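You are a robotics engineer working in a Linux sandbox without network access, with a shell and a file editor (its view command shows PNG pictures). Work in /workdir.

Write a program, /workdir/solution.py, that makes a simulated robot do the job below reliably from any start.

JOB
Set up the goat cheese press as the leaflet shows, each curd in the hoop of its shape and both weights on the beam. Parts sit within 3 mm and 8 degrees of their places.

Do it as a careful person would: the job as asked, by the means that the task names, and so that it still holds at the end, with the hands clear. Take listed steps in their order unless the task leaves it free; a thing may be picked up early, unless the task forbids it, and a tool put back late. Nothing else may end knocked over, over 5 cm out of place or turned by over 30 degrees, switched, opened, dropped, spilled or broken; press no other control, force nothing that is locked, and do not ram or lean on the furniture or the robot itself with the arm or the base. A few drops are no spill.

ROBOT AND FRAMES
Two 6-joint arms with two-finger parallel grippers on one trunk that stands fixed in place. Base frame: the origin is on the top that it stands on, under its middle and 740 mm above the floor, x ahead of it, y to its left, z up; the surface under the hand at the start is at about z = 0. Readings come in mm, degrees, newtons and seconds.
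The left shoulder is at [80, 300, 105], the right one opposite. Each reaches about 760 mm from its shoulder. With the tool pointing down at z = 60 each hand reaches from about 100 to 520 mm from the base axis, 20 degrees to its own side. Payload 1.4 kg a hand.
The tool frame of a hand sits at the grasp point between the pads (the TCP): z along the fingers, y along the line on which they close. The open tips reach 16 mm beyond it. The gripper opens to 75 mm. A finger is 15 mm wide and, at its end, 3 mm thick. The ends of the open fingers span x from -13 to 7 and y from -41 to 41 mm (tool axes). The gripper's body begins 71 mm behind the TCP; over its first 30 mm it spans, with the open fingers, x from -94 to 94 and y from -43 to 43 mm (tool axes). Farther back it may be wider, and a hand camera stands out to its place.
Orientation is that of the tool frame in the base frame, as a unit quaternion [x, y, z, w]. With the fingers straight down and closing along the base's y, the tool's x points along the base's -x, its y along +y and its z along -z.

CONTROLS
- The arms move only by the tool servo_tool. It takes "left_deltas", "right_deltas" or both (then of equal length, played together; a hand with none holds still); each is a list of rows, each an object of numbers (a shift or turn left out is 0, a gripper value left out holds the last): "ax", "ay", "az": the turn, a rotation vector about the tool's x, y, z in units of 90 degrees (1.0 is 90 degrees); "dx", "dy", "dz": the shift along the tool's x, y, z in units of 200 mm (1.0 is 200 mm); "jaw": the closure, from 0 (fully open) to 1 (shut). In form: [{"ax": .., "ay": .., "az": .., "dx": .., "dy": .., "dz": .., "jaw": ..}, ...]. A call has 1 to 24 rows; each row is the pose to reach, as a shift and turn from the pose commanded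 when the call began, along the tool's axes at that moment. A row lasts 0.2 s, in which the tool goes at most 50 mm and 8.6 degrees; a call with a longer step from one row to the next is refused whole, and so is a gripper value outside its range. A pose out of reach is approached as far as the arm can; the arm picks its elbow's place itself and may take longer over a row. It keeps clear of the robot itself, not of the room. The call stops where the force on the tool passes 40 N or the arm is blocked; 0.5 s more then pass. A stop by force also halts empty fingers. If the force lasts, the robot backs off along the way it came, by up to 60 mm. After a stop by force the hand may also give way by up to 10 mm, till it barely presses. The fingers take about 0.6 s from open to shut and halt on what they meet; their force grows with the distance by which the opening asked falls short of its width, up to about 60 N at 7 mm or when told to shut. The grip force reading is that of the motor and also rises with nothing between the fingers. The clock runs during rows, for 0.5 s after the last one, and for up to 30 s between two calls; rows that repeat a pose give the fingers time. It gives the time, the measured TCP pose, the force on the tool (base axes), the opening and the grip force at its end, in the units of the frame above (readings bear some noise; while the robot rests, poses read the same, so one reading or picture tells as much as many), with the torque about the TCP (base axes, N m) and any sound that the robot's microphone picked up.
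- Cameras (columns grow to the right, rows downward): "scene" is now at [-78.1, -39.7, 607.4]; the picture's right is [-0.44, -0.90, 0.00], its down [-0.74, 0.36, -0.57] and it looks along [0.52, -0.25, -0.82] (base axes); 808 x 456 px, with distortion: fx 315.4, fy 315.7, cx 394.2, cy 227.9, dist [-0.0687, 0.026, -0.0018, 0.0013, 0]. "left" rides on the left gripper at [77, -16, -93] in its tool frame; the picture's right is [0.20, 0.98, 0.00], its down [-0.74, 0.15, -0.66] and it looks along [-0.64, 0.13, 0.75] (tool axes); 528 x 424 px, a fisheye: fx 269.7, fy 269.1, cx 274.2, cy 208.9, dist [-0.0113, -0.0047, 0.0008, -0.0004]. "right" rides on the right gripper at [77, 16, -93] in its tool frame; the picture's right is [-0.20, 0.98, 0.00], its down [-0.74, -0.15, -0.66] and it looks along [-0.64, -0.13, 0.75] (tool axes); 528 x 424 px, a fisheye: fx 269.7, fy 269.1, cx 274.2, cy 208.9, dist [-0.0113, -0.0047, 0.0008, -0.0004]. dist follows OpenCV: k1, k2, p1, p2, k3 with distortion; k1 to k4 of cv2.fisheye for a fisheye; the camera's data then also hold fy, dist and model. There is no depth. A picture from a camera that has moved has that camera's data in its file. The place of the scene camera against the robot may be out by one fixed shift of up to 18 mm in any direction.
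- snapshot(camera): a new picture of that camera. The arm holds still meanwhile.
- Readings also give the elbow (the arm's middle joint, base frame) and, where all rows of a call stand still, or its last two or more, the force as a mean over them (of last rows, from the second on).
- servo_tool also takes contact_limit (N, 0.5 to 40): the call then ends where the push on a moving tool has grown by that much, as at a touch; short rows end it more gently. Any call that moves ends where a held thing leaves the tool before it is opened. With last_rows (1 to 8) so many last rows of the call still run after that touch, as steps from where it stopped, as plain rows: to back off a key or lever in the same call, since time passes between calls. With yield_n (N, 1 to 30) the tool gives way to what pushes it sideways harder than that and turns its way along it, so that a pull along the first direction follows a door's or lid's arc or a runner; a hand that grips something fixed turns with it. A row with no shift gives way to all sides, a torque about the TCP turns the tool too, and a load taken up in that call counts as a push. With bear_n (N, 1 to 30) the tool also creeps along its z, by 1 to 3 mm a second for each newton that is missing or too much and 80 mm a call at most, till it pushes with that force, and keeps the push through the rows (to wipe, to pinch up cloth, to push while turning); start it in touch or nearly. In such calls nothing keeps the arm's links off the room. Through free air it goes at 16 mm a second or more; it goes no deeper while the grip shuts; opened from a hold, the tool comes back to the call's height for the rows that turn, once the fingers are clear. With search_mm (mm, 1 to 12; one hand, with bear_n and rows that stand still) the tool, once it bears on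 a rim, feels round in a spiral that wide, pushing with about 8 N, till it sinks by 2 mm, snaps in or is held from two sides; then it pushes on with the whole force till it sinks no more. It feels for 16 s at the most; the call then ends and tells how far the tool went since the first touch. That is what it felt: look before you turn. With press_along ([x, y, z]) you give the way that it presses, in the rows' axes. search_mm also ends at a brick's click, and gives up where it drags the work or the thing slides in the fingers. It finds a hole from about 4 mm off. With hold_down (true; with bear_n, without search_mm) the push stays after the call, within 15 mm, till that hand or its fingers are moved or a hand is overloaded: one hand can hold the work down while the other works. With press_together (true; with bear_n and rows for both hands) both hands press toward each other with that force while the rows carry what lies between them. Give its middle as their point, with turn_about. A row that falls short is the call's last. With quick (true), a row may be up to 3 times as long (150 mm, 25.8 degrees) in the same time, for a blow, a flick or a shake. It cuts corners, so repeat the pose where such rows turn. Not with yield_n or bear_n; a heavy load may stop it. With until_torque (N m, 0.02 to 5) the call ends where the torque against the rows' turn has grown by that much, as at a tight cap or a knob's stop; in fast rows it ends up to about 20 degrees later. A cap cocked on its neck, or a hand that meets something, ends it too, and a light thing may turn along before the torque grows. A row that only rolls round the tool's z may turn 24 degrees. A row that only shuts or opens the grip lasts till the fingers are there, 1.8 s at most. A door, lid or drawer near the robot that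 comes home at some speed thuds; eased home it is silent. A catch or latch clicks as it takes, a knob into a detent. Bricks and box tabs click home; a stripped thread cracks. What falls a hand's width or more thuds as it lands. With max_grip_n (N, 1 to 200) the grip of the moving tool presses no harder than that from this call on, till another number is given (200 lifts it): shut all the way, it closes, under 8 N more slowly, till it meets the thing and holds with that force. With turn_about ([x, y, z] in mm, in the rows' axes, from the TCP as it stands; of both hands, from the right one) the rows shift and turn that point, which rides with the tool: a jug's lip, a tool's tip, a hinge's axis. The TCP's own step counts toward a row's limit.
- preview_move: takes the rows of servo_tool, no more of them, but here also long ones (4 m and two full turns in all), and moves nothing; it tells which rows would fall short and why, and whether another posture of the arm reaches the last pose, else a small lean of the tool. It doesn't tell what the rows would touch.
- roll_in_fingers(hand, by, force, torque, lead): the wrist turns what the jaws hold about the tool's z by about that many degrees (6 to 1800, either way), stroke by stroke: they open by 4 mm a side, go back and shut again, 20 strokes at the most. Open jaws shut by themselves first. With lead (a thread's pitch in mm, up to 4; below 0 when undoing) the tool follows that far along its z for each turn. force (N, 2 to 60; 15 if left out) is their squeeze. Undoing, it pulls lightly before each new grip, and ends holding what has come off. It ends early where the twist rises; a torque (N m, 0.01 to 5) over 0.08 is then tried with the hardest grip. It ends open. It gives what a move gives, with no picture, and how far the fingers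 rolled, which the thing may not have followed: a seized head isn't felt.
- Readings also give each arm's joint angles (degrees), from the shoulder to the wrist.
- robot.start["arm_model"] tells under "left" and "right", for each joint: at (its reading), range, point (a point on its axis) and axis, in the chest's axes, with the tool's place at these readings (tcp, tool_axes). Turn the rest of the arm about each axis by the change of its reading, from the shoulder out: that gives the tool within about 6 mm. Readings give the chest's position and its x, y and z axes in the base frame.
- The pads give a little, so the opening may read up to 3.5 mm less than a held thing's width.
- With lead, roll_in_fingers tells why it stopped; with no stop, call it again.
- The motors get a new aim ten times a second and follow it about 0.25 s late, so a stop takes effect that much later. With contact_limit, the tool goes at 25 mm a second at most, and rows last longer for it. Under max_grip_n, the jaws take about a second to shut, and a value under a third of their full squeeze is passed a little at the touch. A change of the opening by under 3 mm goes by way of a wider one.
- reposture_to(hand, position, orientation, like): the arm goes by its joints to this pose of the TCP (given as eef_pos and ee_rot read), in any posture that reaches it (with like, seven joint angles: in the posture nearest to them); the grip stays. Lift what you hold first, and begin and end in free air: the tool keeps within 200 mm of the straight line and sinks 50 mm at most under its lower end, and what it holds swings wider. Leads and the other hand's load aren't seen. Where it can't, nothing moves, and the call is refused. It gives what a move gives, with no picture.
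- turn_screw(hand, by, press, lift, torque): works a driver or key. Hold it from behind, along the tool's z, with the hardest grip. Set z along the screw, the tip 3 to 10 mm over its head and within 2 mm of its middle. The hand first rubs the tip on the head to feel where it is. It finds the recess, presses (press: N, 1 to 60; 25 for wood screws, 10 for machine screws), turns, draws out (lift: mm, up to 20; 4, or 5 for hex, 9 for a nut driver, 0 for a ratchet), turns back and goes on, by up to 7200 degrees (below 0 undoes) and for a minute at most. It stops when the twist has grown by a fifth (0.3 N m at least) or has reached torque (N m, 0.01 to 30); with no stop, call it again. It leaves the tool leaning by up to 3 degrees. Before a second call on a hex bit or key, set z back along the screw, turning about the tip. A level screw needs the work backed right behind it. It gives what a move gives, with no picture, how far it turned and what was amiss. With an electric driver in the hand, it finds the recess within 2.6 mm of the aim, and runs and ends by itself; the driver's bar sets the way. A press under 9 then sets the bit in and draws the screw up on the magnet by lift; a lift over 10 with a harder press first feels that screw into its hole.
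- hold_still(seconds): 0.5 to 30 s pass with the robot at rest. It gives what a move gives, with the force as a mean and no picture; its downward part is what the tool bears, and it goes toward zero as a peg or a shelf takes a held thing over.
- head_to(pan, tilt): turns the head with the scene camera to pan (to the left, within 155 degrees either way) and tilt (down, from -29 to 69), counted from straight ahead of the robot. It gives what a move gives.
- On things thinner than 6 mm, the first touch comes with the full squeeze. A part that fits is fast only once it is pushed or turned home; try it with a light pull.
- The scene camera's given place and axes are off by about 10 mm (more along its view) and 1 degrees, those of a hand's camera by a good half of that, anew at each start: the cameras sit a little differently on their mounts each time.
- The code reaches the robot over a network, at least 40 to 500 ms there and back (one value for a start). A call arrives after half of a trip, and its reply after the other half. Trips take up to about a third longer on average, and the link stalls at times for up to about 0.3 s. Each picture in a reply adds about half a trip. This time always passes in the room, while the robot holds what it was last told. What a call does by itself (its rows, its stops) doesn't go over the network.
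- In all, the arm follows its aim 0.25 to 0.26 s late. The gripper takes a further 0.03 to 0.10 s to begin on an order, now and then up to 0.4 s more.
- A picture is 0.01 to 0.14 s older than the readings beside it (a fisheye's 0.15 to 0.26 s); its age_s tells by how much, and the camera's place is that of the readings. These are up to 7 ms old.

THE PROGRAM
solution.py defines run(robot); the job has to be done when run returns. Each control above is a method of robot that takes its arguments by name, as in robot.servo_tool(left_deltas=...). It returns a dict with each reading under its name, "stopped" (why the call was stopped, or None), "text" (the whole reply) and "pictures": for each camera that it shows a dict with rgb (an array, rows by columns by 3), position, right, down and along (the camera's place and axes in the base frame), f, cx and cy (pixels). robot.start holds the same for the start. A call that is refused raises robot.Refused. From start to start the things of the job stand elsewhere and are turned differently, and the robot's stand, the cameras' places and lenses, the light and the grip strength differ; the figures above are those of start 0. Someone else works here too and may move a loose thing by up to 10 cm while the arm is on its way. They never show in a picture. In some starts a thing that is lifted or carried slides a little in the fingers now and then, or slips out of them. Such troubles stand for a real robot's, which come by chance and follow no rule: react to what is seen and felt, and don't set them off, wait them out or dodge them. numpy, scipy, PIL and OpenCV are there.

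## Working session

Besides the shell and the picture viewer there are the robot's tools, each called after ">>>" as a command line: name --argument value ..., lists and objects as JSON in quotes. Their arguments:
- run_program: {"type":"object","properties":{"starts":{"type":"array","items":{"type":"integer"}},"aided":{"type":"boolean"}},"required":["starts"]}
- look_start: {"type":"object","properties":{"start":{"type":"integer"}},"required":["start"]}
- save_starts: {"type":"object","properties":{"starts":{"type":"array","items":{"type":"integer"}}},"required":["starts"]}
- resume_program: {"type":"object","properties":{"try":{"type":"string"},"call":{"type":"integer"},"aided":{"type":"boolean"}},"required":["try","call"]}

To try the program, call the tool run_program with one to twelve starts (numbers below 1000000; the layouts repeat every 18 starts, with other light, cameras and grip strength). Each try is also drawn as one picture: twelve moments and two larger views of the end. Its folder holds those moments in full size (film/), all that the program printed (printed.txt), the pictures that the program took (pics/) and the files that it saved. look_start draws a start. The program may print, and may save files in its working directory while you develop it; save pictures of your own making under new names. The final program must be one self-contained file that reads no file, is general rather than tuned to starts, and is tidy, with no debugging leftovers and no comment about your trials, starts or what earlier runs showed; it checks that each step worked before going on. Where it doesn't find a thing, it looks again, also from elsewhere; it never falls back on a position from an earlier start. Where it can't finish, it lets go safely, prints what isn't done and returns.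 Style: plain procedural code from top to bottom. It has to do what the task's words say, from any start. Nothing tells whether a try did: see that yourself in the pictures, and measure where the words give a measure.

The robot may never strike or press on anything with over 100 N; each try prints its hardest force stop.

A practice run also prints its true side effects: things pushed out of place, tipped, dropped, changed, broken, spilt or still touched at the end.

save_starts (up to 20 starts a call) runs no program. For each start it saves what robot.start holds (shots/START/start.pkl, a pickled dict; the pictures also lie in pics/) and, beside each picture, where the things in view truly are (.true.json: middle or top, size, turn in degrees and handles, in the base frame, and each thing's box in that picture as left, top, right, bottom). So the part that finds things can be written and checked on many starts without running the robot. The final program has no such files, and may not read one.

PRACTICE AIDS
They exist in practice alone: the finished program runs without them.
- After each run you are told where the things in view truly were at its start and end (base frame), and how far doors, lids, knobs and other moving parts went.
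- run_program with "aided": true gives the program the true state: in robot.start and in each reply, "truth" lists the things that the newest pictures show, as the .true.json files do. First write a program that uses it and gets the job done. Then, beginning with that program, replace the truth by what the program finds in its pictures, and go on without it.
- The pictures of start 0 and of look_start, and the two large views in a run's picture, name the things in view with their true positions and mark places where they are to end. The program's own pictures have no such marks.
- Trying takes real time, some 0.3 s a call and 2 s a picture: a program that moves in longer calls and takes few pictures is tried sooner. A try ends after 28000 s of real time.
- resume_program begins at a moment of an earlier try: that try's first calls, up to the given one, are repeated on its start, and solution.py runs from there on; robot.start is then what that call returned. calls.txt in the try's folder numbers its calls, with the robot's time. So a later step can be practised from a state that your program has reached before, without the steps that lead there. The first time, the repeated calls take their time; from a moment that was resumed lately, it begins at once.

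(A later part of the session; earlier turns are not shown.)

```bash
cd /workdir/dev; cat p3_plan.py
```

```text
from p2_see import *


# ---------------------------------------------------------------- room and reach

def hand_pose(position, heading, tilt):
    """The tool with level closing line, its camera side away from the heading and its fingers tilted to it."""
    heading, tilt = np.broadcast_arrays(heading, tilt)
    return pose(turn(heading[..., None] * UP) @ turn(tilt[..., None] * [0, -1, 0]) @ TOOL_DOWN, position)


def gaps_to_things(W, points, radii, but, steep):
    """Distances of balls from the table and the things on it. Height above a thing counts steep times."""
    steep = np.broadcast_to(steep, len(points))
    gaps = (points[:, 2] - radii) * steep
    for name, T in W['poses'].items():
        if name == W['held'] or name in but:
            continue
        model, local = MODELS[name], carry(inverse(T), points)
        near = np.flatnonzero((np.hypot(*local[:, :2].T) < model['radius'] + 45 + radii)
                              & (local[:, 2] < model['height'] + 45 + radii))
        for solid in model['solids']:
            out = local[near] @ solid['planes'][:, :3].T + solid['planes'][:, 3] + 0.4
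            side, over = out[:, :-2].max(1), out[:, -2:].max(1)
            if solid['hole'] is not None:
                side = np.maximum(side, 0.4 - (local[near] @ solid['hole'][:, :3].T + solid['hole'][:, 3]).max(1))
            gap = np.hypot(np.maximum(side, 0), np.maximum(over, 0)) + np.minimum(np.maximum(side, over), 0)
            gaps[near] = np.minimum(gaps[near], np.maximum(gap - radii[near], (over - radii[near]) * steep[near]))
    return gaps


def gaps_to_segment(points, a, b):
    along = np.clip(((points - a) * (b - a)).sum(-1) / ((b - a) ** 2).sum(-1), 0, 1)
    return np.linalg.norm(points - a - along[..., None] * (b - a), axis=-1)


def clearance(W, tools, opening, but=(), steep=1, load=None):
    """How far hand, arm and load keep from all things and from the robot, for each tool pose."""
    balls = gripper_balls(opening)
    hand = carry(tools, balls[:, :3])
    shoulder, elbow, joint, wrist = np.moveaxis(forward(W['arm'], joints_for(W['arm'], tools)[0])[1], 1, 0)
    own = np.minimum.reduce([gaps_to_segment(hand, W['arm']['foot'], W['arm']['foot'] + UP * 40) - 84,
                             gaps_to_segment(hand, shoulder[:, None], elbow[:, None]) - 50,
                             np.hypot(hand[..., 0], hand[..., 1]) - 60]) - balls[:, 3]
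    forearm = [joint + (elbow - joint) * k for k in (0, 0.2, 0.4, 0.6)]
    upper_arm = [shoulder + (elbow - shoulder) * k for k in (0.5, 0.7, 0.87, 1)]
    points = [hand, np.stack([wrist] + forearm + upper_arm, 1)]
    radii = [balls[:, 3], [36] * 5 + [55, 68, 78, 74]]
    if load is not None:
        points.append(carry(tools, load))
        radii.append(np.zeros(len(load)))
        own = np.hstack([own, gaps_to_segment(points[-1], W['arm']['foot'], W['arm']['foot'] + UP * 100) - 48])
    points, radii = np.concatenate(points, 1), np.tile(np.concatenate(radii), len(tools))
    gaps = gaps_to_things(W, points.reshape(-1, 3), radii, but, np.where(radii < 3.5, steep, 1)).reshape(len(tools), -1)
    return np.minimum(gaps.min(1), own.min(1))


def load_points(W):
    return carry(W['poses'][W['held']], MODELS[W['held']]['skin']) if W['held'] else None


def leaned_to_reach(W, tools, room=2.5 * DEG, pivot=np.zeros(3), axis=None):
    """Tool poses leaned outward as little as brings them within reach, and the leans (inf: no lean does).

    They turn about a pivot in the tool frame, round the given axis or else square to the way out."""
    tools, leaned = tools.copy(), np.full(len(tools), np.inf)
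    axes = np.cross(unit((tools[:, :3, 3] - W['arm']['foot']) * [1, 1, 0]), UP)
    axes = axes if axis is None else np.sign(axes @ axis)[:, None] * axis
    for leans in np.split(np.r_[0:10:0.5, 10:61] * DEG, [1, 26]):
        todo = np.flatnonzero(np.isinf(leaned))
        if len(todo):
            turns = turn((axes[todo, None] * leans[:, None]).reshape(-1, 3)).reshape(len(todo), -1, 3, 3)
            about = (tools[todo] @ pose(np.eye(3), pivot))[:, None]
            tries = pose(turns @ about[..., :3, :3], about[..., :3, 3]) @ pose(np.eye(3), -pivot)
            fits = joints_to_read(W, tries)[1] > np.broadcast_to(room, len(tools))[todo, None]
            tools[todo] = tries[np.arange(len(todo)), fits.argmax(1)]
            leaned[todo] = np.where(fits.any(1), leans[fits.argmax(1)], np.inf)
    return tools, leaned


# ---------------------------------------------------------------- ways

def polar(W, T):
    """A tool pose as radius, bearing and height round the arm's foot, and three angles from straight down."""
    x, y, _ = T[:3, 3] - W['arm']['foot']
    bearing = np.arctan2(y, x)
    angles = Rotation.from_matrix(turn(-bearing * UP) @ T[:3, :3] @ TOOL_DOWN).as_euler('ZYX')
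    return np.r_[np.hypot(x, y), bearing, T[2, 3], angles]


def from_polar(W, c):
    axes = turn(c[..., 1:2] * UP) @ Rotation.from_euler('ZYX', c[..., 3:]).as_matrix() @ TOOL_DOWN
    place = np.stack([c[..., 0] * np.cos(c[..., 1]), c[..., 0] * np.sin(c[..., 1]), c[..., 2]], -1)
    return pose(axes, place + W['arm']['foot'])


def leg_length(a, b):
    return np.linalg.norm((b - a) * [1, (a[0] + b[0]) / 2, 1, 130, 130, 130])


def try_way(W, keys, opening, margin):
    """The poses along a way through key points, and by how much their clearance beats the margin."""
    legs = [np.linspace(a, b, int(leg_length(a, b) / 12) + 2)[1:] for a, b in zip(keys, keys[1:])]
    tools = from_polar(W, np.vstack([keys[:1]] + legs))
    gone = np.r_[0, np.cumsum(np.linalg.norm(np.diff(tools[:, :3, 3], axis=0), axis=1))]
    rooms = joints_to_read(W, tools[[0, -1]])[1] - 1e-4
    rooms = np.minimum(rooms[0] + np.sqrt(gone) * 0.4 * DEG, rooms[1] + np.sqrt(gone[-1] - gone) * 0.4 * DEG)
    tools, leans = leaned_to_reach(W, tools, np.minimum(rooms, 2.5 * DEG))
    if np.isinf(leans).any():
        return tools, -1e3
    gaps = clearance(W, tools, opening, load=load_points(W))
    needed = np.minimum(margin, np.minimum(gaps[0] + 0.15 * gone, gaps[-1] + 0.15 * (gone[-1] - gone)) - 1.5)
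    return tools, (gaps - needed).min()


def lowered(W, tools, opening):
    """A way with a load, brought as far down as is free so that a slip does little harm, and its price."""
    feet = (tools @ W['poses'][W['held']])[:, 2, 3]
    lowest, waiting = feet.copy(), np.arange(1, len(tools) - 1)
    while len(waiting):
        lower = (np.ceil(lowest[waiting] / 8) - 1) * 8
        tries = lifted(tools[waiting], (lower - feet[waiting])[:, None])
        free = (clearance(W, tries, opening, load=load_points(W)) > 18) & (joints_to_read(W, tries)[1] > DEG)
        waiting = waiting[free]
        lowest[waiting] = lower[free]
    turns = np.linalg.norm(step_of(inverse(tools[:-1]) @ tools[1:])[:, 3:], axis=1)
    steps = np.hypot(np.linalg.norm(np.diff(tools[:, :2, 3], axis=0), axis=1), 130 * turns)
    apart = np.abs(np.subtract.outer(*[np.r_[0, np.cumsum(steps)]] * 2))
    widened = np.where(apart < 55, lowest, 0).max(1)
    bridged = np.where(apart < 45, widened, np.inf).min(1)
    heights = np.minimum((bridged - 1.5 * apart).max(1), feet)
    lengths = np.hypot(steps, np.diff(heights))
    return lifted(tools, (heights - feet)[:, None])[np.r_[True, lengths > 0.01]], lengths @ np.maximum(heights[1:], 35)


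def ways_over(W, a, up_a, up_b, b, height, goal):
    """Prices and key points of ways that rise from a to up_a, pass at a height and sink from up_b to b."""
    ways = [(0, [a, up_a, up_b, b])]
    for share in (0, 0.25, 0.5, 0.75, 1):
        for radius in (150, 190, 240, 300, 360, 420):
            via = np.r_[radius, a[1] + (b[1] - a[1]) * share, height, a[3:] + (b[3:] - a[3:]) * share]
            ways.append((40, [a, up_a, via, up_b, b]))
    for radius in (170, 300, 360, 420):
        ways.append((80, [a, up_a, *[np.r_[radius, c[1], height, c[3:]] for c in (a, b)], up_b, b]))
    for side in (-125, 125) if W['held'] else ():
        beside = polar(W, pose(goal[:3, :3], goal[:3, 3] + (goal @ W['poses'][W['held']])[:3, 1] * side))
        beside[2] = up_b[2]
        ways.append((-60, [a, up_a, beside, up_b, b]))
    return ways


def ways_between(W, a, b, goal):
    """Key points of ways from a to b, those first that are short, and low with a load or high without.

    Last come those on which the hand leans far out, which bends the arm and so raises its elbow."""
    ways = [(0, [a, b])] if leg_length(a, b) < 70 else []
    low = min(a[2], b[2])
    for height in np.r_[low + np.array([20, 50, 75, 105]), 170, 195, 215] if W['held'] else (110, 150, 190, 215):
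        ups = np.array([np.r_[c[:2], max(c[2], height), c[3:]] for c in (a, b)])
        leaned = [polar(W, T) for T in leaned_to_reach(W, from_polar(W, ups), 14 * DEG)[0]]
        for extra, (up_a, up_b) in [(0, ups), (1000, leaned)]:
            extra += 3 * height if W['held'] else -0.5 * height
            ways += [(price + extra, keys) for price, keys in ways_over(W, a, up_a, up_b, b, height, goal)]
    return [keys for _, keys in sorted(ways, key=lambda way: way[0] + sum(map(leg_length, way[1], way[1][1:])))]


def plan_way(W, goal, opening):
    """Tool poses along a free way, or along the least tight one. None if there is none."""
    margin = 13 if W['held'] else 18
    free, tight = [], (None, 6 - margin)
    for keys in ways_between(W, polar(W, tool_pose(W)), polar(W, goal), goal):
        tools, spare = try_way(W, keys, opening, margin)
        if spare < 0:
            tight = max(tight, (tools, spare), key=lambda way: way[1])
        elif not W['held'] or len(keys) == 2:
            return tools
        else:
            free.append(lowered(W, tools, opening))
            if len(free) == 8:
                break
    return min(free, key=lambda way: way[1])[0] if free else tight[0]


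def viewpoint(W, point, nearest=165):
    """A free tool pose, little turned from the present one, from which the camera looks steeply down on a point."""
    choices = np.arange(-180, 180, 20), (-15, 0, 15), nearest + np.arange(0, 180, 25)
    swing, tilt, distance = np.array(np.meshgrid(*choices)).reshape(3, -1)
    tools = hand_pose(np.zeros(3), yaw_of(tool_pose(W) @ pose(TOOL_DOWN, np.zeros(3))) + swing * DEG, tilt * DEG)
    seen = carry(W['mount'], np.outer(distance, unit(np.array([0, -0.4, 1]))))
    tools[:, :3, 3] = point - np.einsum('nij,nj->ni', tools[:, :3, :3], seen)
    costs = np.abs(swing) / 40 + distance / 30 + tilt / 12 + 99 * (joints_to_read(W, tools)[1] < 3 * DEG)
    best = np.argsort(costs)[:120]
    return tools[best[(costs[best] + np.maximum(22 - clearance(W, tools[best], W['opening']), 0)).argmin()]]


# ---------------------------------------------------------------- grasps

# For each kind of part: how high over its foot the fingertips end, the squeeze in N, the gap
# on each side of it on the way in and on letting go, and how far it goes down into its seat while held.
GRIPS = {'tray': (6.5, 200, 7, 3.5, 8), 'plate': (7.6, 30, 7, 6.5, 4.5), 'hoop': (28.0, 20, 7, 3.5, 8),
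         'curd': (14.0, 14, 8, 3.5, 12), 'follower': (19.0, 30, 9, 4, 12), 'beam': (2.8, 200, 8, 5, 41),
         'weight': (6.0, 200, 8, 4, 24)}
FINGERTIPS = np.array([(7, 0, 16.5), (-5, 0, 16)])
HOVER = 36.0


def kind_of(name):
    return name.split()[-1]


def holds_of(name):
    """Ways to hold a part: (place along its x and y, heading, width, drawback)."""
    kind, around = kind_of(name), np.arange(24) * 15 * DEG
    if kind == 'tray':
        return [(0, y, heading, 4, 0) for y in (-48.3, 48.3) for heading in (0, np.pi)]
    if kind == 'beam':
        return [(x, 0, heading, 48, 2 * (x != 0) + abs(x) / 20) for x in range(-90, 91, 30) for heading in (0, np.pi)]
    if kind in ('weight', 'follower'):
        return [(0, 0, heading, 54.7 if kind == 'weight' else 21.8, 0) for heading in around]
    a, b = np.array(SHAPES[name.split()[0]][:2]) - {'plate': 3.8, 'hoop': 0, 'curd': 4.4}[kind]
    if not name.startswith('oval'):
        return [(0, 0, heading, 2 * a, 0) for heading in (around if name.startswith('round') else around[::6])]
    holds = []
    for heading in around[::6]:
        for skew in (0, -18 * DEG, 18 * DEG):
            width = 2 * np.hypot(a * np.sin(heading + skew), b * np.cos(heading + skew))
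            drawback = 7 * (skew != 0) + 3 * (width > 55) + 6 * (width > 65)
            holds.append((0, 0, heading + skew, round(width, 1), drawback))
    return holds


def grasps_of(name):
    """Tool poses in a part's frame with the fingers round it, the widths between them and their drawbacks."""
    x, y, heading, width, drawback, tilt = np.array(
        [(*hold, tilt) for hold in holds_of(name) for tilt in range(-20, 51, 5)]).T
    tools = hand_pose(np.zeros(3), heading, tilt * DEG)
    pinch = np.einsum('nij,nj->ni', tools[:, :3, :3], np.c_[0.5 + tilt / 30, 0 * tilt, 12 + 0 * tilt])
    tools[:, :3, 3] = np.c_[x, y, 0 * x] - pinch
    tools[:, 2, 3] += GRIPS[kind_of(name)][0] - carry(tools, FINGERTIPS)[..., 2].min(1)
    return tools, width, drawback + 0.11 * np.abs(tilt)


def backed_off(tools, height):
    """Tool poses drawn back along the fingers till they have risen by height."""
    return pose(tools[..., :3, :3], tools[..., :3, 3] + tools[..., :3, 2] * height / tools[..., 2, 2:3])


def lifted(tools, height):
    return pose(tools[..., :3, :3], tools[..., :3, 3] + UP * height)


def ease(W, name, stages, opening):
    """How easy it is for the hand to pass through stages of poses; below 0 it can't.

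    Poses like those at which something went wrong count less."""
    rounded = stages[0].reshape(-1, 16).round(2) + 0.0
    _, first, index = np.unique(rounded, axis=0, return_index=True, return_inverse=True)
    stages = [tools[first] for tools in stages]
    room = np.min([joints_to_read(W, tools)[1] for tools in stages], axis=0) / DEG
    scores, fit = np.full(len(room), -99.0), np.flatnonzero(room > 1)
    if len(fit):
        gap = np.min([clearance(W, tools[fit], opening, [name], 4) for tools in stages], axis=0)
        twist = np.abs(joints_for(W['arm'], stages[0][fit])[0][:, 5]) / DEG
        merit = 6 * np.log(np.clip(gap, 1, 16)) + 3 * np.log(np.minimum(room[fit], 8)) + (120 - twist) / 80
        for failed in W['failed']:
            off = step_of(inverse(failed) @ stages[0][fit])
            alike = (np.linalg.norm(off[:, :3], axis=1) < 20) & (np.linalg.norm(off[:, 3:], axis=1) < 18 * DEG)
            merit *= np.where(alike, 0.6, 1)
        scores[fit] = np.where(gap > 1.5, merit, gap - 50)
    return scores[index.ravel()]


def ease_of_setting(W, name, tools, clear, width):
    """How easy it is to set a part down with the tool at these poses, coming from clear above."""
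    highest = lifted(tools, (clear + 6) if kind_of(name) != 'beam' else 25)
    opening = min(width + 2 * GRIPS[kind_of(name)][3], 75)
    return ease(W, name, [tools, (tools + highest) / 2, highest, backed_off(tools, 15)], opening)


def choose_grasp(W, name, goals, clear):
    """The best grasp (in the part's frame) and its width for bringing a part to one of some poses, or None."""
    tools, widths, drawbacks = grasps_of(name)
    scores = -drawbacks
    for width in np.unique(widths):
        same = np.flatnonzero(widths == width)
        picks = W['poses'][name] @ tools[same]
        stages = [picks, backed_off(picks, 18), backed_off(picks, HOVER), lifted(picks, 4)]
        taking = ease(W, name, stages, min(width + 2 * GRIPS[kind_of(name)][2], 75))
        scores[same] += np.where(taking > 0, taking, -1e3)
        same = same[taking > 0]
        if len(same):
            places = (goals[None] @ tools[same, None]).reshape(-1, 4, 4)
            setting = ease_of_setting(W, name, places, clear, width).reshape(len(same), -1).max(1)
            scores[same] += np.where(setting > 0, 1.5 * setting, -1e3)
    best = scores.argmax()
    return (tools[best], widths[best]) if scores[best] > -100 else None


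def turned_alike(name, T):
    """All poses in which a part looks as it does at T."""
    period = MODELS[name]['symmetry'] or 15 * DEG
    return T @ pose(turn(np.outer(np.arange(0, 2 * np.pi - 1e-3, period), UP)), np.zeros(3))
```

```bash
cd /workdir/dev; head -340 p4_job.py
```

```text
from p3_plan import *


# ---------------------------------------------------------------- moving and looking

def read_pose(reply, hand='right'):
    return pose(Rotation.from_quat(reply[hand + '_ee_rot']).as_matrix(), reply[hand + '_eef_pos'])


def note_reading(W, reading):
    """Takes in a new reading. The play in the joints is forgotten as the arm moves."""
    moved = step_of(inverse(W['reading']) @ reading)
    keep = np.exp(-np.linalg.norm(moved[:3]) / 60 - np.linalg.norm(moved[3:]) / (15 * DEG) - 0.05)
    W['cov'][PLAY, :] *= keep
    W['cov'][:, PLAY] *= keep
    W.update(shaken(W, PLAY, PLAY_SPREAD * (1 + 2 * W['load']) * np.sqrt(1 - keep ** 2)),
             play=W['play'] * keep, reading=reading)


def row_to(start, goal):
    step = step_of(inverse(start) @ goal) / np.repeat([200, 90 * DEG], 3)
    return dict(zip(('dx', 'dy', 'dz', 'ax', 'ay', 'az'), step.tolist()))


def servo(W, rows, **options):
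    """One call of the right arm. Gives why it was stopped, if it was."""
    try:
        reply = W['robot'].servo_tool(right_deltas=rows, **options)
    except W['robot'].Refused as refusal:
        return str(refusal)
    note_reading(W, read_pose(reply))
    W['opening'], W['force'] = reply['right_opening'], np.array(reply['right_force'])
    return reply['stopped']


def set_jaws(W, opening, squeeze=200):
    return servo(W, [{'jaw': float(np.clip(1 - opening / 75, 0, 1))}] * 2, max_grip_n=squeeze)


def drive(W, tools, paces, **options):
    """Moves through true tool poses from the present one on, at so many mm a row. Gives why it was stopped."""
    q = joints_to_read(W, tools)[0]
    q[0] = joints_for(W['arm'], W['reading'])[0]
    readings = forward(W['arm'], q)[0]
    steps = step_of(inverse(readings[:-1]) @ readings[1:])
    lengths = np.maximum(np.linalg.norm(steps[:, :3], axis=1), np.linalg.norm(steps[:, 3:], axis=1) * 5.5 / DEG)
    gone = np.cumsum(lengths) - lengths / 2
    paces = np.minimum(np.broadcast_to(paces, len(q))[1:], 7 + 0.7 * np.minimum(gone, lengths.sum() - gone))
    times = np.r_[0, np.cumsum(lengths / paces + 1e-6)]
    ticks = np.linspace(0, times[-1], int(np.ceil(times[-1])) + 1)[1:]
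    goals = forward(W['arm'], np.stack([np.interp(np.r_[ticks, ticks[-1]], times, joint) for joint in q.T], -1))[0]
    start = readings[0]
    for some in np.array_split(goals, (len(goals) - 1) // 24 + 1):
        stopped, start = servo(W, [row_to(start, goal) for goal in some], **options), some[-1]
        if stopped or np.linalg.norm((W['reading'] - start)[:3, 3]) > 20:
            return stopped or 'fell short'
    return None


def glide(W, goal, pace=10, **options):
    """Moves in a straight line, leaning only where the arm's reach asks for it."""
    start = tool_pose(W)
    step = step_of(inverse(start) @ goal)
    shares = np.linspace(0, 1, int(np.linalg.norm(step[:3]) / 6) + 2)
    return drive(W, leaned_to_reach(W, start @ nudge(shares[:, None] * step), 0.9 * DEG)[0], pace, **options)


def miss(W, goal):
    """How far the tool is from a pose, in mm at a finger's length."""
    step = step_of(inverse(goal) @ tool_pose(W))
    return max(np.linalg.norm(step[:3]), np.linalg.norm(step[3:]) * 60)


def settle(W, goal, within=0.6):
    """Glides to a pose and makes up for what the soft joints leave of the way, more gently once they overshoot."""
    gain, last = 1.0, np.zeros(6)
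    for _ in range(4):
        if miss(W, goal) < within:
            break
        step = step_of(inverse(tool_pose(W)) @ goal)
        gain *= 0.6 if step[:3] @ last[:3] < -0.3 * last[:3] @ last[:3] else 1
        stopped, last = glide(W, tool_pose(W) @ nudge(gain * step)), step
        if stopped:
            return stopped
    return None


def travel(W, goal):
    """Goes to a pose by a free way. Gives what kept it from that, if anything."""
    for _ in range(2):
        tools = plan_way(W, goal, W['opening'])
        if tools is None:
            return 'no free way'
        gaps = clearance(W, tools, W['opening'], load=load_points(W))
        ways = unit(np.diff(tools[:, :3, 3], axis=0))
        bends = np.r_[0, np.linalg.norm(np.diff(ways, axis=0), axis=1), 0]
        bends = np.convolve(np.minimum(bends, 1), [0.3, 0.7, 1, 0.7, 0.3])[2:-2]
        paces = np.clip(gaps * 1.1, 12, 26) if W['held'] else np.clip(gaps * 1.6, 12, 34)
        stopped = drive(W, tools, paces / (1 + 1.5 * np.minimum(bends, 1)))
        if stopped != 'fell short':
            break
    return stopped


def take_view(W):
    view = view_of(W['robot'].snapshot(camera='right')['pictures']['right'])
    note_reading(W, view['given'] @ inverse(W['given mount']))
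    return view


def check_tray_ends(W, view):
    """Only its rings tell the tray's ends apart, so each picture adds its vote on which way round it lies."""
    both = [match_part(with_part(W, 'tray', W['poses']['tray'] @ upright(0, 0, 0, yaw), LEANING / 20), view, 'tray')
            for yaw in (0, np.pi)]
    if None not in both:
        W['tray votes'] += both[0]['support'] - both[1]['support']
        if W['tray votes'] < 0:
            W.update({**both[1]['state'], 'tray votes': -W['tray votes']})


def match_as(W, view, name, other):
    """The best match of a part when it is taken for another one of its kind, or None."""
    without, doubt = {**W, 'missing': W['missing'] | {name}}, spread([3, 3, 0.2], [0.1, 0.1, 7])
    matches = [match_part(with_part(without, other, W['poses'][name] @ upright(0, 0, 0, yaw), doubt), view, other)
               for yaw in np.arange(0, max(MODELS[other]['symmetry'], DEG), 30 * DEG)]
    return max(filter(None, matches), key=lambda match: match['support'], default=None)


def lead_of(votes, name):
    return votes[name] - max(votes[other] for other in votes if other != name)


def check_shape(W, view, name):
    """Parts of one kind look much alike, so pictures add their votes on which one a part is till that is clear."""
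    votes = W['shape votes'].setdefault(name, {f'{shape} {kind_of(name)}': 0.0 for shape in SHAPES})
    if lead_of(votes, name) > 0.35:
        return
    matches = {other: match_as(W, view, name, other) for other in votes}
    if None in matches.values() or matches[name]['share'] < 0.3:
        return
    for other in votes:
        votes[other] += matches[other]['support']
    winner = max(votes, key=votes.get)
    if winner != name and winner not in W['seated'] and lead_of(votes, winner) > 0.2 and convincing(matches[winner]):
        vacated = {name: W['poses'][winner]} if is_known(W, winner) else {}
        W.update(matches[winner]['state'])
        W['poses'] = {**{other: T for other, T in W['poses'].items() if other != name}, **vacated}
        W['shape votes'][winner] = W['shape votes'].pop(name)


def seek_parts(W, view):
    """Seeks missing parts, first where they were and then all over the picture. Gives those that it finds."""
    wanted = [name for name in NAMES if not is_known(W, name)]
    old = W['poses']
    for name in set(wanted) & set(old) - W['dropped']:
        match = match_part(with_part(W, name, old[name], spread([3, 3, 0.5], [0.5, 0.5, 3])), view, name)
        if convincing(match) and match['support'] > SURE_FIT and match['share'] > 0.4:
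            W.update(match['state'])
    for _ in range(2):
        left = [name for name in wanted if not is_known(W, name)]
        W.update(find_parts(W, view, left) if left else {})
        if not any(is_known(W, name) for name in left):
            break
    found = {name for name in wanted if is_known(W, name)}
    W['shape votes'] = {name: votes for name, votes in W['shape votes'].items() if name not in found}
    if 'tray' in found:
        W['tray votes'] = 0.0
    if 'base' in found and 'base' in old:
        shift = nearest_alike('base', W['poses']['base'], old['base']) @ inverse(old['base'])
        for name in W['seated']:
            W.update(with_part(W, name, shift @ old[name], spread([2, 2, 0.3], [0.3, 0.3, 2])))
    for name, T in old.items() if 'board' in found else ():
        if kind_of(name) == 'curd' and name != W['held'] and T[2, 3] < 3 < floor_under(W, name, T[None, :2, 3])[0]:
            W.update(with_part(W, name, raised(T, BOARD_TOP), FREE * [0.15, 0.15, 1, 1, 1, 0.2]))
    return found


def match_anew(W, view, name, match):
    """Gives a part that didn't fit more freedom. Tells whether it is matched now."""
    if name == W['held']:
        looser = slid(W, 5, 7)
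    elif name in W['seated']:
        looser = shaken(W, SLOTS[name], spread([1.5, 1.5, 2], 3))
    else:
        looser = shaken(W, SLOTS[name], spread([6, 6, 0], [0, 0, 8]))
    again = match_part(looser, view, name)
    if convincing(again) and (again['support'] > SURE_FIT or again['support'] > match['support'] + 0.15):
        W.update(again['state'])
        return True
    # Half of a held curd's edges may be too faint to show. It is enough that no other pose fits better.
    if name == W['held'] and kind_of(name) == 'curd' and again is not None:
        match = match_part(W, view, name)
        if match is not None and match['support'] > max(0.48, again['support'] - 0.08) and match['surprise'] < 10:
            W.update(match['state'])
            return True
    return False


def look(W):
    """Takes a picture, brings all that it shows up to date and seeks the parts that are missing.

    Gives the names of the parts that were matched."""
    view = take_view(W)
    state, matches = follow_parts(W, view)
    standing = [convincing(match) for name, match in matches.items() if match and name != W['held']]
    if sum(standing) < len(standing) / 2:
        other = follow_parts(shaken(W, PLAY, spread(4, 1.2)), view)
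        if sum(map(convincing, other[1].values())) > sum(map(convincing, matches.values())) + 1:
            state, matches = other
    W.update(state)
    matched = {name for name, match in matches.items() if convincing(match)}
    for name, match in matches.items():
        if name in matched or match is None or name == 'leaflet' or (match['share'] < 0.3 and name != W['held']):
            continue
        steep = unit(camera_pose(W)[:3, 3] - part_pose(W, name)[:3, 3])[2] > 0.5
        if match_anew(W, view, name, match):
            matched.add(name)
        elif match['support'] < 0.5 and match['share'] > 0.55 and steep and name not in W['seated'] | {W['held']}:
            W['missing'] = W['missing'] | {name}
    matched |= seek_parts(W, view)
    if 'tray' in matched - W['seated'] - {W['held']}:
        check_tray_ends(W, view)
    for name in sorted(matched - W['seated']):
        if name.split()[0] in SHAPES and is_known(W, name) and not W['held']:
            check_shape(W, view, name)
    return matched - W['missing']


# Where the hand stands to look over the table: radius, bearing, height and its heading from straight out.
LOOKOUTS = [(300, 0, 205, 0), (290, 42, 205, 0), (210, 62, 195, -20), (200, 20, 195, 75), (200, -20, 195, -75),
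            (210, -62, 195, 20), (330, -48, 205, 0), (380, -20, 205, 20), (380, 35, 205, -20), (300, 70, 205, -60),
            (300, -70, 205, 60), (180, 0, 190, 0)]


def lookout(W, place):
    radius, bearing, height, heading = place
    tools = from_polar(W, np.array([[radius, bearing * DEG, height, heading * DEG, 0, 0]]))
    return leaned_to_reach(W, tools, 5 * DEG)[0][0]


def search(W, names):
    """Looks from place to place till all the named parts are found. Tells whether they are."""
    places = LOOKOUTS
    if len(names) == 1 and names[0] in W['poses']:
        places = sorted(places, key=lambda place: np.linalg.norm(
            carry(lookout(W, place), np.array([[-60, 0, 160]]))[0, :2] - W['poses'][names[0]][:2, 3]))
    for place in places:
        if all(is_known(W, name) for name in names):
            break
        if not travel(W, lookout(W, place)):
            look(W)
    return all(is_known(W, name) for name in names)


def start_up(robot):
    """Parks the left arm, finds how the camera sits on the right hand and raises that hand."""
    start = robot.start
    view = view_of(start['pictures']['right'])
    deviations = np.r_[CAL_SPREAD, PLAY_SPREAD, np.zeros(6 * len(NAMES))]
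    W = dict(robot=robot, arm=read_arm(start), reading=read_pose(start), opening=start['right_opening'],
             cal=CAL_MEAN, play=np.zeros(6), cov=np.diag(deviations ** 2), load=0.0,
             poses={}, missing=set(), dropped=set(), seated=set(), tried=[], failed=[], held=None)
    W['tray votes'], W['shape votes'] = 0.0, {}
    W['given mount'] = inverse(W['reading']) @ view['given']
    W['mount'], support = fit_mount(W, view)

    left = read_pose(start, 'left')
    step = step_of(inverse(left) @ hand_pose(np.array([340, 320, 240]), 0.0, 25 * DEG))
    count = int(max(np.linalg.norm(step[:3]) / 25, np.linalg.norm(step[3:]) / (5 * DEG))) + 1
    robot.servo_tool(left_deltas=[row_to(np.eye(4), nudge(step * (i + 1) / count)) for i in range(count)])

    here = polar(W, tool_pose(W))
    glide(W, lookout(W, (here[0], here[1] / DEG, 205, here[3] / DEG)), 20)
    mount, other = fit_mount(W, take_view(W))
    W['mount'] = mount if other > support else W['mount']
    return W


# ---------------------------------------------------------------- the seats

PLATE_TOP, HOOP_FOOT, HOOP_HEIGHT, CURD_HEIGHT, FOLLOWER_HEIGHT = 15.0, 7.0, 50.0, 30.0, 40.0
STACK = {'plate': 0.0, 'hoop': HOOP_FOOT, 'curd': PLATE_TOP, 'follower': PLATE_TOP + CURD_HEIGHT}
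BEAM_FOOT = SLAB_TOP + TRAY_FLOOR + STACK['follower'] + FOLLOWER_HEIGHT


def nearest_alike(name, goal, T):
    """Of the poses that look like goal, the one that is turned least from T."""
    period = MODELS[name]['symmetry']
    twist = yaw_of(T) - yaw_of(goal)
    return goal @ upright(0, 0, 0, twist - wrap(twist, period) if period else twist)


def level(T):
    return upright(*T[:3, 3], yaw_of(T))


def place_of(W, name):
    """The pose of a part in a press that is set up without any play."""
    kind, base = kind_of(name), level(W['poses']['base'])
    tray = base @ upright(0, 0, SLAB_TOP, 0 if base[1, 0] < 0 else np.pi)
    if kind == 'tray':
        return tray
    if kind == 'beam':
        return base @ upright(0, 0, BEAM_FOOT)
    if kind == 'weight':
        return on_peg(base @ upright(0, 0, BEAM_FOOT), name)
    ring = upright(RING_PLACES[name.split()[0]], 0, TRAY_FLOOR + STACK[kind])
    return nearest_alike('base', tray, W['poses']['tray']) @ ring


def on_peg(beam, name):
    return beam @ upright(PEG_PLACE * np.sign(beam[1, 0]) * (1 if name.startswith('first') else -1), 0, 16)


def seat_of(W, name):
    """The pose in which a part belongs: in the part that holds it, as near its place as the play allows."""
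    shape, kind, place = name.split()[0], kind_of(name), place_of(W, name)
    if kind in ('tray', 'beam'):
        return place
    if kind == 'weight':
        holder = on_peg(level(W['poses']['beam']), name)
        place[2, 3] = holder[2, 3]
    elif kind == 'plate':
        holder = W['poses']['tray'] @ upright(RING_PLACES[shape], 0, 0)
    else:
        holder = W['poses'][shape + (' plate' if kind == 'hoop' else ' hoop')]
    off, period = 0.7 * (place - holder)[:2, 3], MODELS[name]['symmetry']
    off *= min(1, (0.5 if kind in ('plate', 'weight') else 1.0) / (np.linalg.norm(off) + 1e-9))
    twist = wrap(yaw_of(holder) - yaw_of(place), period) if period else 0
    return upright(*(holder[:2, 3] + off), place[2, 3], yaw_of(place) + twist)


def seat_error(W, name):
    """How far a part is from its seat: sideways and in height (mm), in tilt and in turn (degrees)."""
    T, seat, period = part_pose(W, name), seat_of(W, name), MODELS[name]['symmetry']
    return np.array([np.linalg.norm(T[:2, 3] - seat[:2, 3]), T[2, 3] - seat[2, 3], tilt_of(T) / DEG,
                     wrap(yaw_of(T) - yaw_of(seat), period) / DEG if period else 0])


def is_seated(W, name):
```

```bash
cd /workdir/dev; tail -n +341 p4_job.py
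```

```text
    """The play adds up from part to part, so a plate or hoop that is far off its place is worth another try."""
    if kind_of(name) in ('plate', 'hoop') and W['tried'].count(name) < 3:
        if np.linalg.norm((part_pose(W, name) - place_of(W, name))[:2, 3]) > 2.3:
            return False
    limits = {'plate': (2.2, 2.2, 3.5, 6.5), 'curd': (3.2, 3.5, 7, 8), 'weight': (2.2, 2.2, 3, 6.5)}
    return (np.abs(seat_error(W, name)) < limits.get(kind_of(name), (2.8, 2.2, 3, 6.5))).all()


def letting_go_pose(W, name, in_hand):
    """The seat, with two allowances.

    The tray settles toward the rim by which it hangs. The fingertips round a curd stay over the hoop's rim."""
    seat, tips = seat_of(W, name), carry(inverse(in_hand), FINGERTIPS)
    if name == 'tray':
        return seat @ upright(0, -0.7 * np.sign(tips[0, 1]), 0)
    if kind_of(name) == 'curd':
        return raised(seat, HOOP_FOOT + HOOP_HEIGHT + 3 - STACK['curd'] - tips[:, 2].min())
    return seat


def seat_goals(W, name, in_hand=None):
    """All poses in which a part may be let go over its seat."""
    in_hand = inverse(grasps_of(name)[0][4]) if in_hand is None else in_hand
    goal = letting_go_pose(W, name, in_hand)
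    return turned_alike(name, goal)


def resting_goals(W, name):
    """Free places within easy reach where a part can be put down to be taken up anew."""
    here, radius = part_pose(W, name)[:2, 3], MODELS[name]['radius']
    spots = []
    if kind_of(name) == 'curd' and is_known(W, 'board'):
        spots = carry(W['poses']['board'], np.array([(x, 0, BOARD_TOP) for x in (-80, 0, 80)]))
        gaps = gaps_to_things(W, spots + UP * 15, np.zeros(3), [name, 'board'], 9)
        spots = list(spots[(gaps > radius + 20) & (np.linalg.norm(spots[:, :2] - here, axis=1) > 40)])
    table = W['arm']['foot'] + [(r * np.cos(a), r * np.sin(a), 0)
                                for r in range(170, 440, 30) for a in np.arange(-72, 66, 6) * DEG]
    table = table[gaps_to_things(W, table + UP * 12, np.zeros(len(table)), [name], 99) > min(radius + 14, 44)]
    spots += list(table[np.argsort(np.linalg.norm(table[:, :2] - here, axis=1))][:24:3])
    goals = np.array([upright(*spot, yaw) for spot in spots for yaw in np.arange(12) * 30 * DEG] + [W['origin']])
    skin = carry(goals, MODELS[name]['skin'][::2] + UP * 6).reshape(-1, 3)
    from_arm = np.hypot(*(skin - W['arm']['foot']).T[:2]) - 70
    gaps = np.minimum(gaps_to_things(W, skin, np.zeros(len(skin)), [name], 9), from_arm)
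    return goals[np.r_[gaps.reshape(len(goals), -1).min(1)[:-1] > 8, True]]


# ---------------------------------------------------------------- taking and setting down

def release(W, gap, floor, deviations):
    """Opens the fingers a little; the part that they held now stands by itself on a floor."""
    name = W['held']
    T = part_pose(W, name)
    W.update(with_part(W, name, upright(*T[:2, 3], floor, yaw_of(T)), deviations), held=None, load=0.0)
    set_jaws(W, W['width'] + 2 * gap)


def lose(W):
    """The part has left the fingers and has to be found again."""
    name = W['held']
    release(W, 5, 0, FREE)
    W['missing'], W['dropped'] = W['missing'] | {name}, W['dropped'] | {name}


def still_held(W):
    return W['opening'] > max(W['width'] - max(2.5, W['width'] / 4), 1)


def hover_over(W, name):
    """Brings the open fingers over a part. Gives the grasp in the part's frame and its width, or None.

    The part has to show where it is taken to be, from there or else from above."""
    gap, depth = GRIPS[kind_of(name)][2::2]
    seen = False
    for _ in range(4):
        W['origin'] = planned = W['poses'][name]
        chosen = choose_grasp(W, name, seat_goals(W, name), depth) or choose_grasp(W, name, resting_goals(W, name), 0)
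        if chosen is None:
            return None
        if abs(W['opening'] - min(chosen[1] + 2 * gap, 75)) > 2:
            set_jaws(W, chosen[1] + 2 * gap)
        stopped = travel(W, backed_off(planned @ chosen[0], HOVER))
        if stopped:
            W['failed'].append(planned @ chosen[0])
        seen |= name in look(W)
        if not is_known(W, name):
            return None
        if not seen and not stopped:
            seen = look_down_on(W, name)
            if not seen:
                return None
            continue
        moved = step_of(inverse(planned) @ W['poses'][name])
        if MODELS[name]['symmetry'] == 0:
            W['poses'][name], moved[5] = W['poses'][name] @ upright(0, 0, 0, -moved[5]), 0
        if not stopped and np.linalg.norm(moved[:3]) < 9 and np.linalg.norm(moved[3:]) < 6 * DEG:
            return chosen
    return None


def close_on(W, name, grasp, width):
    """Goes down round a part and shuts the fingers. Tells whether they hold it as planned.

    A plate is held by its boss: the fingers close in part above its flange and then come down on it."""
    squeeze, above = GRIPS[kind_of(name)][1], 3 * (kind_of(name) == 'plate')
    settle(W, backed_off(W['poses'][name] @ grasp, HOVER), 2.5)
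    planned = W['poses'][name] @ grasp
    if glide(W, backed_off(planned, 3 + above), contact_limit=18):
        return False
    look(W)
    if not is_known(W, name) or miss(W, W['poses'][name] @ grasp) > 12 + above:
        return False
    goal = W['poses'][name] @ grasp
    if settle(W, lifted(goal, above), 0.7) or miss(W, lifted(goal, above)) > 3:
        return False
    if above:
        set_jaws(W, width + 4)
        glide(W, goal)
    in_hand = inverse(tool_pose(W)) @ W['poses'][name]
    opening = W['opening']
    set_jaws(W, 0, squeeze)
    if not max(width - 5, 1) < W['opening'] < width + 3:
        set_jaws(W, opening)
        W.update(shaken(W, SLOTS[name], spread([3, 3, 0], [0, 0, 6])))
        return False
    in_hand[1, 3] = inverse(grasp)[1, 3]
    W.update(with_part(W, name, in_hand, spread(0.3, [0.5, 0.5, 2])), held=name, load=MODELS[name]['mass'],
             width=W['opening'])
    W.update(slid(W, 1.2, 2))
    return True


def pick_up(W, name):
    """Takes a part and lifts it a little. Tells whether it is in the hand."""
    chosen = hover_over(W, name)
    if chosen is None:
        return False
    if not close_on(W, name, *chosen):
        W['failed'].append(W['origin'] @ chosen[0])
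        withdraw(W)
        return False
    W['dropped'] = W['dropped'] - {name}
    on_press = part_pose(W, name)[2, 3] > SLAB_TOP - 3
    glide(W, lifted(tool_pose(W), GRIPS[kind_of(name)][4] + 8) if on_press else backed_off(tool_pose(W), 14))
    look(W)
    return True


def tool_for(W, goal):
    """The tool pose that gives the held part a pose, leaned a little where that is out of reach."""
    in_hand = W['poses'][W['held']]
    axis = goal[:3, 0] if W['held'] == 'beam' else None
    return leaned_to_reach(W, (goal @ inverse(in_hand))[None], 1.0 * DEG, in_hand[:3, 3], axis)[0][0]


def over_seat(W, name, planned, height):
    return raised(nearest_alike(name, letting_go_pose(W, name, W['poses'][name]), planned), height)


def line_up(W, name, planned, height):
    """Looks and corrects till the held part hangs right over its seat. Tells whether both were seen so."""
    W.update(slid(W, 1, 2))
    seen = set()
    for turns_left in range(5, -1, -1):
        seen |= look(W)
        near_enough = 1.2 - 0.12 * turns_left
        goal = over_seat(W, name, planned, height)
        off = part_pose(W, name)[:3, 3] - goal[:3, 3]
        aside, away = np.hypot(*off[:2]), miss(W, tool_for(W, goal))
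        if (aside < near_enough and away < 2.5 * near_enough) or not turns_left:
            break
        if not still_held(W) or away > 45 or clearance(W, tool_for(W, goal)[None], W['opening'])[0] < -3:
            return False
        if aside > 5:
            settle(W, tool_for(W, raised(goal, max(off[2], 7))), 2)
        settle(W, tool_for(W, goal), 0.4)
    return aside < 2 and away < 5 and name in seen and bool(seen & (W['seated'] | {'base'}))


def let_down(W, name, planned, top, bottom):
    """Lowers the held part between two heights over its seat. Gives why it was stopped, if it was."""
    heights = np.linspace(top, bottom, max(int((top - bottom) / 4), 1) + 1)
    return drive(W, np.array([tool_for(W, over_seat(W, name, planned, h)) for h in heights]), 5, contact_limit=18)


def set_in_seat(W, name):
    """Carries the held part to its seat, lowers it and lets go. Tells whether it came to that.

    A part whose seat leaves it much play is set right once more just before it gets there."""
    gap, depth = GRIPS[kind_of(name)][3:]
    goals = seat_goals(W, name, W['poses'][name])
    scores = ease_of_setting(W, name, goals @ inverse(W['poses'][name]), depth, W['width'])
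    planned = goals[scores.argmax()]
    if scores.max() < 0:
        W['failed'] += list(goals @ inverse(W['poses'][name]))
        return False
    arrived = not travel(W, tool_for(W, raised(planned, depth + 10)))
    for _ in range(3 * arrived):
        if not line_up(W, name, planned, depth + 3):
            break
        if kind_of(name) in ('curd', 'follower', 'beam'):
            let_down(W, name, planned, depth + 3, -1)
        elif not let_down(W, name, planned, depth + 3, 3.5):
            look(W)
            goal = tool_for(W, over_seat(W, name, planned, 3.5))
            if still_held(W) and 0.6 < miss(W, goal) < 2.5:
                settle(W, goal, 0.4)
            let_down(W, name, planned, 3.5, -1)
        W.update(shaken(W, PLAY, spread(1.5, 0.5)))
        look(W)
        if not still_held(W):
            break
        if part_pose(W, name)[2, 3] - over_seat(W, name, planned, 0)[2, 3] < 2.4:
            release(W, gap, seat_of(W, name)[2, 3], spread([1.2, 1.2, 0.3], [0.4, 0.4, 2]))
            return True
        glide(W, tool_for(W, over_seat(W, name, planned, depth + 8)))
    if still_held(W):
        W['failed'].append(planned @ inverse(W['poses'][name]))
    return False


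def set_aside(W, name):
    """Puts the held part down on a free place, or where it is if there is no way to one."""
    goals = resting_goals(W, name)
    scores = ease_of_setting(W, name, goals @ inverse(W['poses'][name]), 8, W['width'])
    scores -= np.linalg.norm(goals[:, :2, 3] - W['arm']['foot'][:2], axis=1) / 60
    for goal in goals[np.argsort(-scores)[:12:2]]:
        if not still_held(W) or not travel(W, tool_for(W, raised(goal, 16))):
            break
    else:
        goal = level(part_pose(W, name))
        goal[2, 3] = ground_height(W, goal[None, :2, 3])[0]
    look(W)
    if still_held(W):
        glide(W, tool_for(W, raised(goal, -0.5)), 5, contact_limit=18)
        release(W, GRIPS[kind_of(name)][2], goal[2, 3], FREE * [0.04, 0.04, 1, 1, 1, 0.2])


def withdraw(W):
    """Draws the open fingers back from a part."""
    tool = tool_pose(W)
    ways = [np.array([move(tool, height) for height in (10, 20, 30, 42)]) for move in (backed_off, lifted)]
    goal = max(ways, key=lambda way: clearance(W, leaned_to_reach(W, way)[0], W['opening'])[1:].min())[-1]
    if glide(W, goal, 12):
        glide(W, goal, 8)


def look_down_on(W, name, nearest=165):
    """Takes a picture from over a part. Tells whether the part is matched in it."""
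    travel(W, viewpoint(W, carry(W['poses'][name], UP[None] * MODELS[name]['height'])[0], nearest))
    return name in look(W)


def inspect(W, name):
    """Looks at a part that should be in its seat, if need be twice, and tells whether it is."""
    W['seated'].add(name)
    seen = False
    for nearest in (165, 215):
        if look_down_on(W, name, nearest):
            seen = True
            if is_seated(W, name):
                return True
        W.update(shaken(W, SLOTS[name], spread([1.5, 1.5, 1.5], 2)))
    W['seated'].remove(name)
    if not seen:
        W['missing'], W['dropped'] = W['missing'] | {name}, W['dropped'] | {name}
    return False


def uncovered(W):
    """The seated parts on which no other one sits."""
    seated = [name for name in STEPS if name in W['seated']]
    if 'beam' in seated:
        return [name for name in seated if kind_of(name) in ('beam', 'weight')]
    tops = {name.split()[0]: name for name in seated if name != 'tray'}
    return list(tops.values()) or seated


def put_in_place(W, name):
    """One try at bringing a part to its seat. Gives what went wrong, if anything."""
    if not search(W, [name]):
        # It may have been taken for another part, so all loose ones have to be found anew.
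        W['missing'] = W['missing'] | (set(STEPS) - W['seated'])
        return 'not found'
    if not search(W, ['base']):
        return 'the base was not found'
    if is_known(W, name) and is_seated(W, name) and inspect(W, name):
        return None
    if not is_known(W, name) or not pick_up(W, name):
        if is_known(W, name) and not look_down_on(W, name):
            W['missing'] = W['missing'] | {name}
        return 'not taken up' if is_known(W, name) else 'no longer where it was seen'
    placed = still_held(W) and set_in_seat(W, name)
    if W['held'] and still_held(W):
        set_aside(W, name)
    slipped = W['held'] is not None
    if slipped:
        lose(W)
    withdraw(W)
    if placed and inspect(W, name):
        return None
    look(W)
    if not slipped:
        return 'not right in its seat' if placed else 'put down to be taken anew'
    if not is_known(W, name) or np.linalg.norm((W['poses'][name] - W['poses']['base'])[:2, 3]) < 200:
        for other in uncovered(W):
            inspect(W, other)
    return 'slipped out of the fingers'


STEPS = (['tray'] + [f'{shape} {kind}' for kind in STACK for shape in ('square', 'round', 'oval')]
         + ['beam', 'first weight', 'second weight'])
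TRIES = 7


def run(robot):
    W = start_up(robot)
    search(W, NAMES)
    left = STEPS
    while left and W['tried'].count(left[0]) < TRIES:
        W['tried'].append(left[0])
        trouble = put_in_place(W, left[0])
        if trouble:
            print(f'{left[0]}: {trouble}')
        elif len(left) == 1:
            for name in uncovered(W):
                if not is_seated(W, name):
                    inspect(W, name)
        left = [name for name in STEPS if name not in W['seated']]
    travel(W, lookout(W, LOOKOUTS[1]))
    if left:
        print('Not done:', ', '.join(left))
```

```bash
cd /workdir/dev; cat t_fall.py; echo ------; cat stub.py; echo -----; cat stub_res.py; echo -----; cat slips.py; ls; nproc
```

```text
"""python3 t_fall.py run name looks : silhouette candidates and their matches"""
from lk import *
import p2_see as S
np.set_printoptions(precision=0,suppress=True,linewidth=200)
def prep(d,i,n):
    L=load(d,i); W=L['post']; view=view_of(L['pic']); W['missing']=W['missing']|{n}; W['dropped']=W['dropped']|{n}
    view['table']=table_colour(W,view); return L,W,view
if __name__=='__main__':
    d,n=sys.argv[1:3]
    for i in eval(sys.argv[3]):
        L,W,view=prep(d,i,n); t0=time.time(); o=[]
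        if view['table'] is None: continue
        for floor in floors_for(W,n):
            for T in fallen_candidates(W,view,n,floor):
                m=match_part(with_part(W,n,T,spread(3,8)),view,n)
                if m:
                    P=m['state']['poses'][n]; o.append((m['support'],f"f{floor:.0f} t{tilt_of(T)/DEG:.0f}>{tilt_of(P)/DEG:.0f} s{m['support']*100:.0f}/{m['surprise']:.0f} e{err(m['state'],n,L['truth'])}"))
        print(i,f'{time.time()-t0:.1f}s',len(o),' | '.join(s for _,s in sorted(o,reverse=True)[:3]))
------
import os; os.environ['OMP_NUM_THREADS']='1'; os.environ['OPENBLAS_NUM_THREADS']='1'
import sys; sys.path.insert(0,'/workdir/dev')
import dbg
def run(robot):
    dbg.G['cheat']=False
    dbg.guarded(dbg.J.run,robot)
-----
import os; os.environ['OMP_NUM_THREADS']='1'; os.environ['OPENBLAS_NUM_THREADS']='1'
import sys,pickle; sys.path.insert(0,'/workdir/dev')
import dbg
J=dbg.J
def run(robot):
    dbg.G['cheat']=False
    def start_up(r):
        W=pickle.load(open('/workdir/runs/023_start114/state_457.pkl','rb')); W['robot']=r; W['tried']=[]
        print('reading off',(J.read_pose(r.start)-W['reading'])[:3,3]); return W
    J.start_up=start_up
    search=J.search; J.search=lambda W,names: True if len(names)>1 else search(W,names)
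    J.STEPS=J.STEPS[:]
    pip=J.put_in_place; J.put_in_place=lambda W,n: None if n in W['seated'] else pip(W,n)
    dbg.guarded(J.run,robot)
-----
import sys,glob,pickle,re,numpy as np
from t_see import TN
for d in sorted(sum([glob.glob(f'../runs/{b}_start*') for b in sys.argv[1:]],[])):
    try: lines=open(d+'/dbg.txt').read().split('\n')
    except OSError: continue
    name=None;pend=False;out=[]
    for l in lines:
        m=re.match(r'put_in_place ([a-z ]+) \(call',l)
        if m: name=m[1]
        if l.startswith('lose  '): pend=name; k=0
        m=re.match(r' L(\d+) ',l)
        if m and pend:
            k+=1
            L=pickle.load(open(f'{d}/look_{int(m[1]):03d}.pkl','rb')); P=L['pre']['poses'][pend][:2,3]
            t=[t for t in L['truth'] or [] if t['name']==TN[pend] and (np.linalg.norm(P-t['centre'][:2])<200 or 'weight' not in pend)]
            if t: t=t[0]; out.append(f"{pend} L{m[1]} at {t['centre']} tilt {t['tilt']} foot {t['foot_top_z'][0]}"); pend=False
    for o in out: print(d[8:],o)
__pycache__
ba.py
ba0.pkl
ba1.pkl
ba2.py
ba3.pkl
ba3.py
bias.py
bias2.py
bias3.py
build.py
col.py
curdcases.pkl
d1.py
d2.py
d3.py
dbg.py
e1.py
e10.py
e2.py
e3.py
e4.py
e5.py
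e9.py
ed.py
err.py
fing.py
kin.py
lg.sh
lib0.py
lint.py
lk.py
meas19.py
meas20.py
moved.py
nominal.py
old1
p1_geom.py
p2_see.py
p3_plan.py
p4_job.py
rect.py
rep.sh
rival.pkl
shift.pkl
show.py
slips.py
stub.py
stub_cheat.py
stub_off.py
stub_redo.py
stub_res.py
t_beam.py
t_beam2.py
t_board.py
t_board2.py
t_carry.py
t_curd.py
t_ends.py
t_fall.py
t_far.py
t_foot.py
t_foot2.py
t_foot3.py
t_graze.py
t_leaf.py
t_leaf2.py
t_leaf3.py
t_lg.py
t_look.py
t_near.py
t_plan.py
t_replay.py
t_rival.py
t_search.py
t_seat.py
t_see.py
t_shape.py
t_shift.py
t_tray.py
t_way.py
t_x.py
tails.py
tray_b.py
tri.py
vis0.py
vis1.py
w32.pkl
z2.py
zoom.py
2
```

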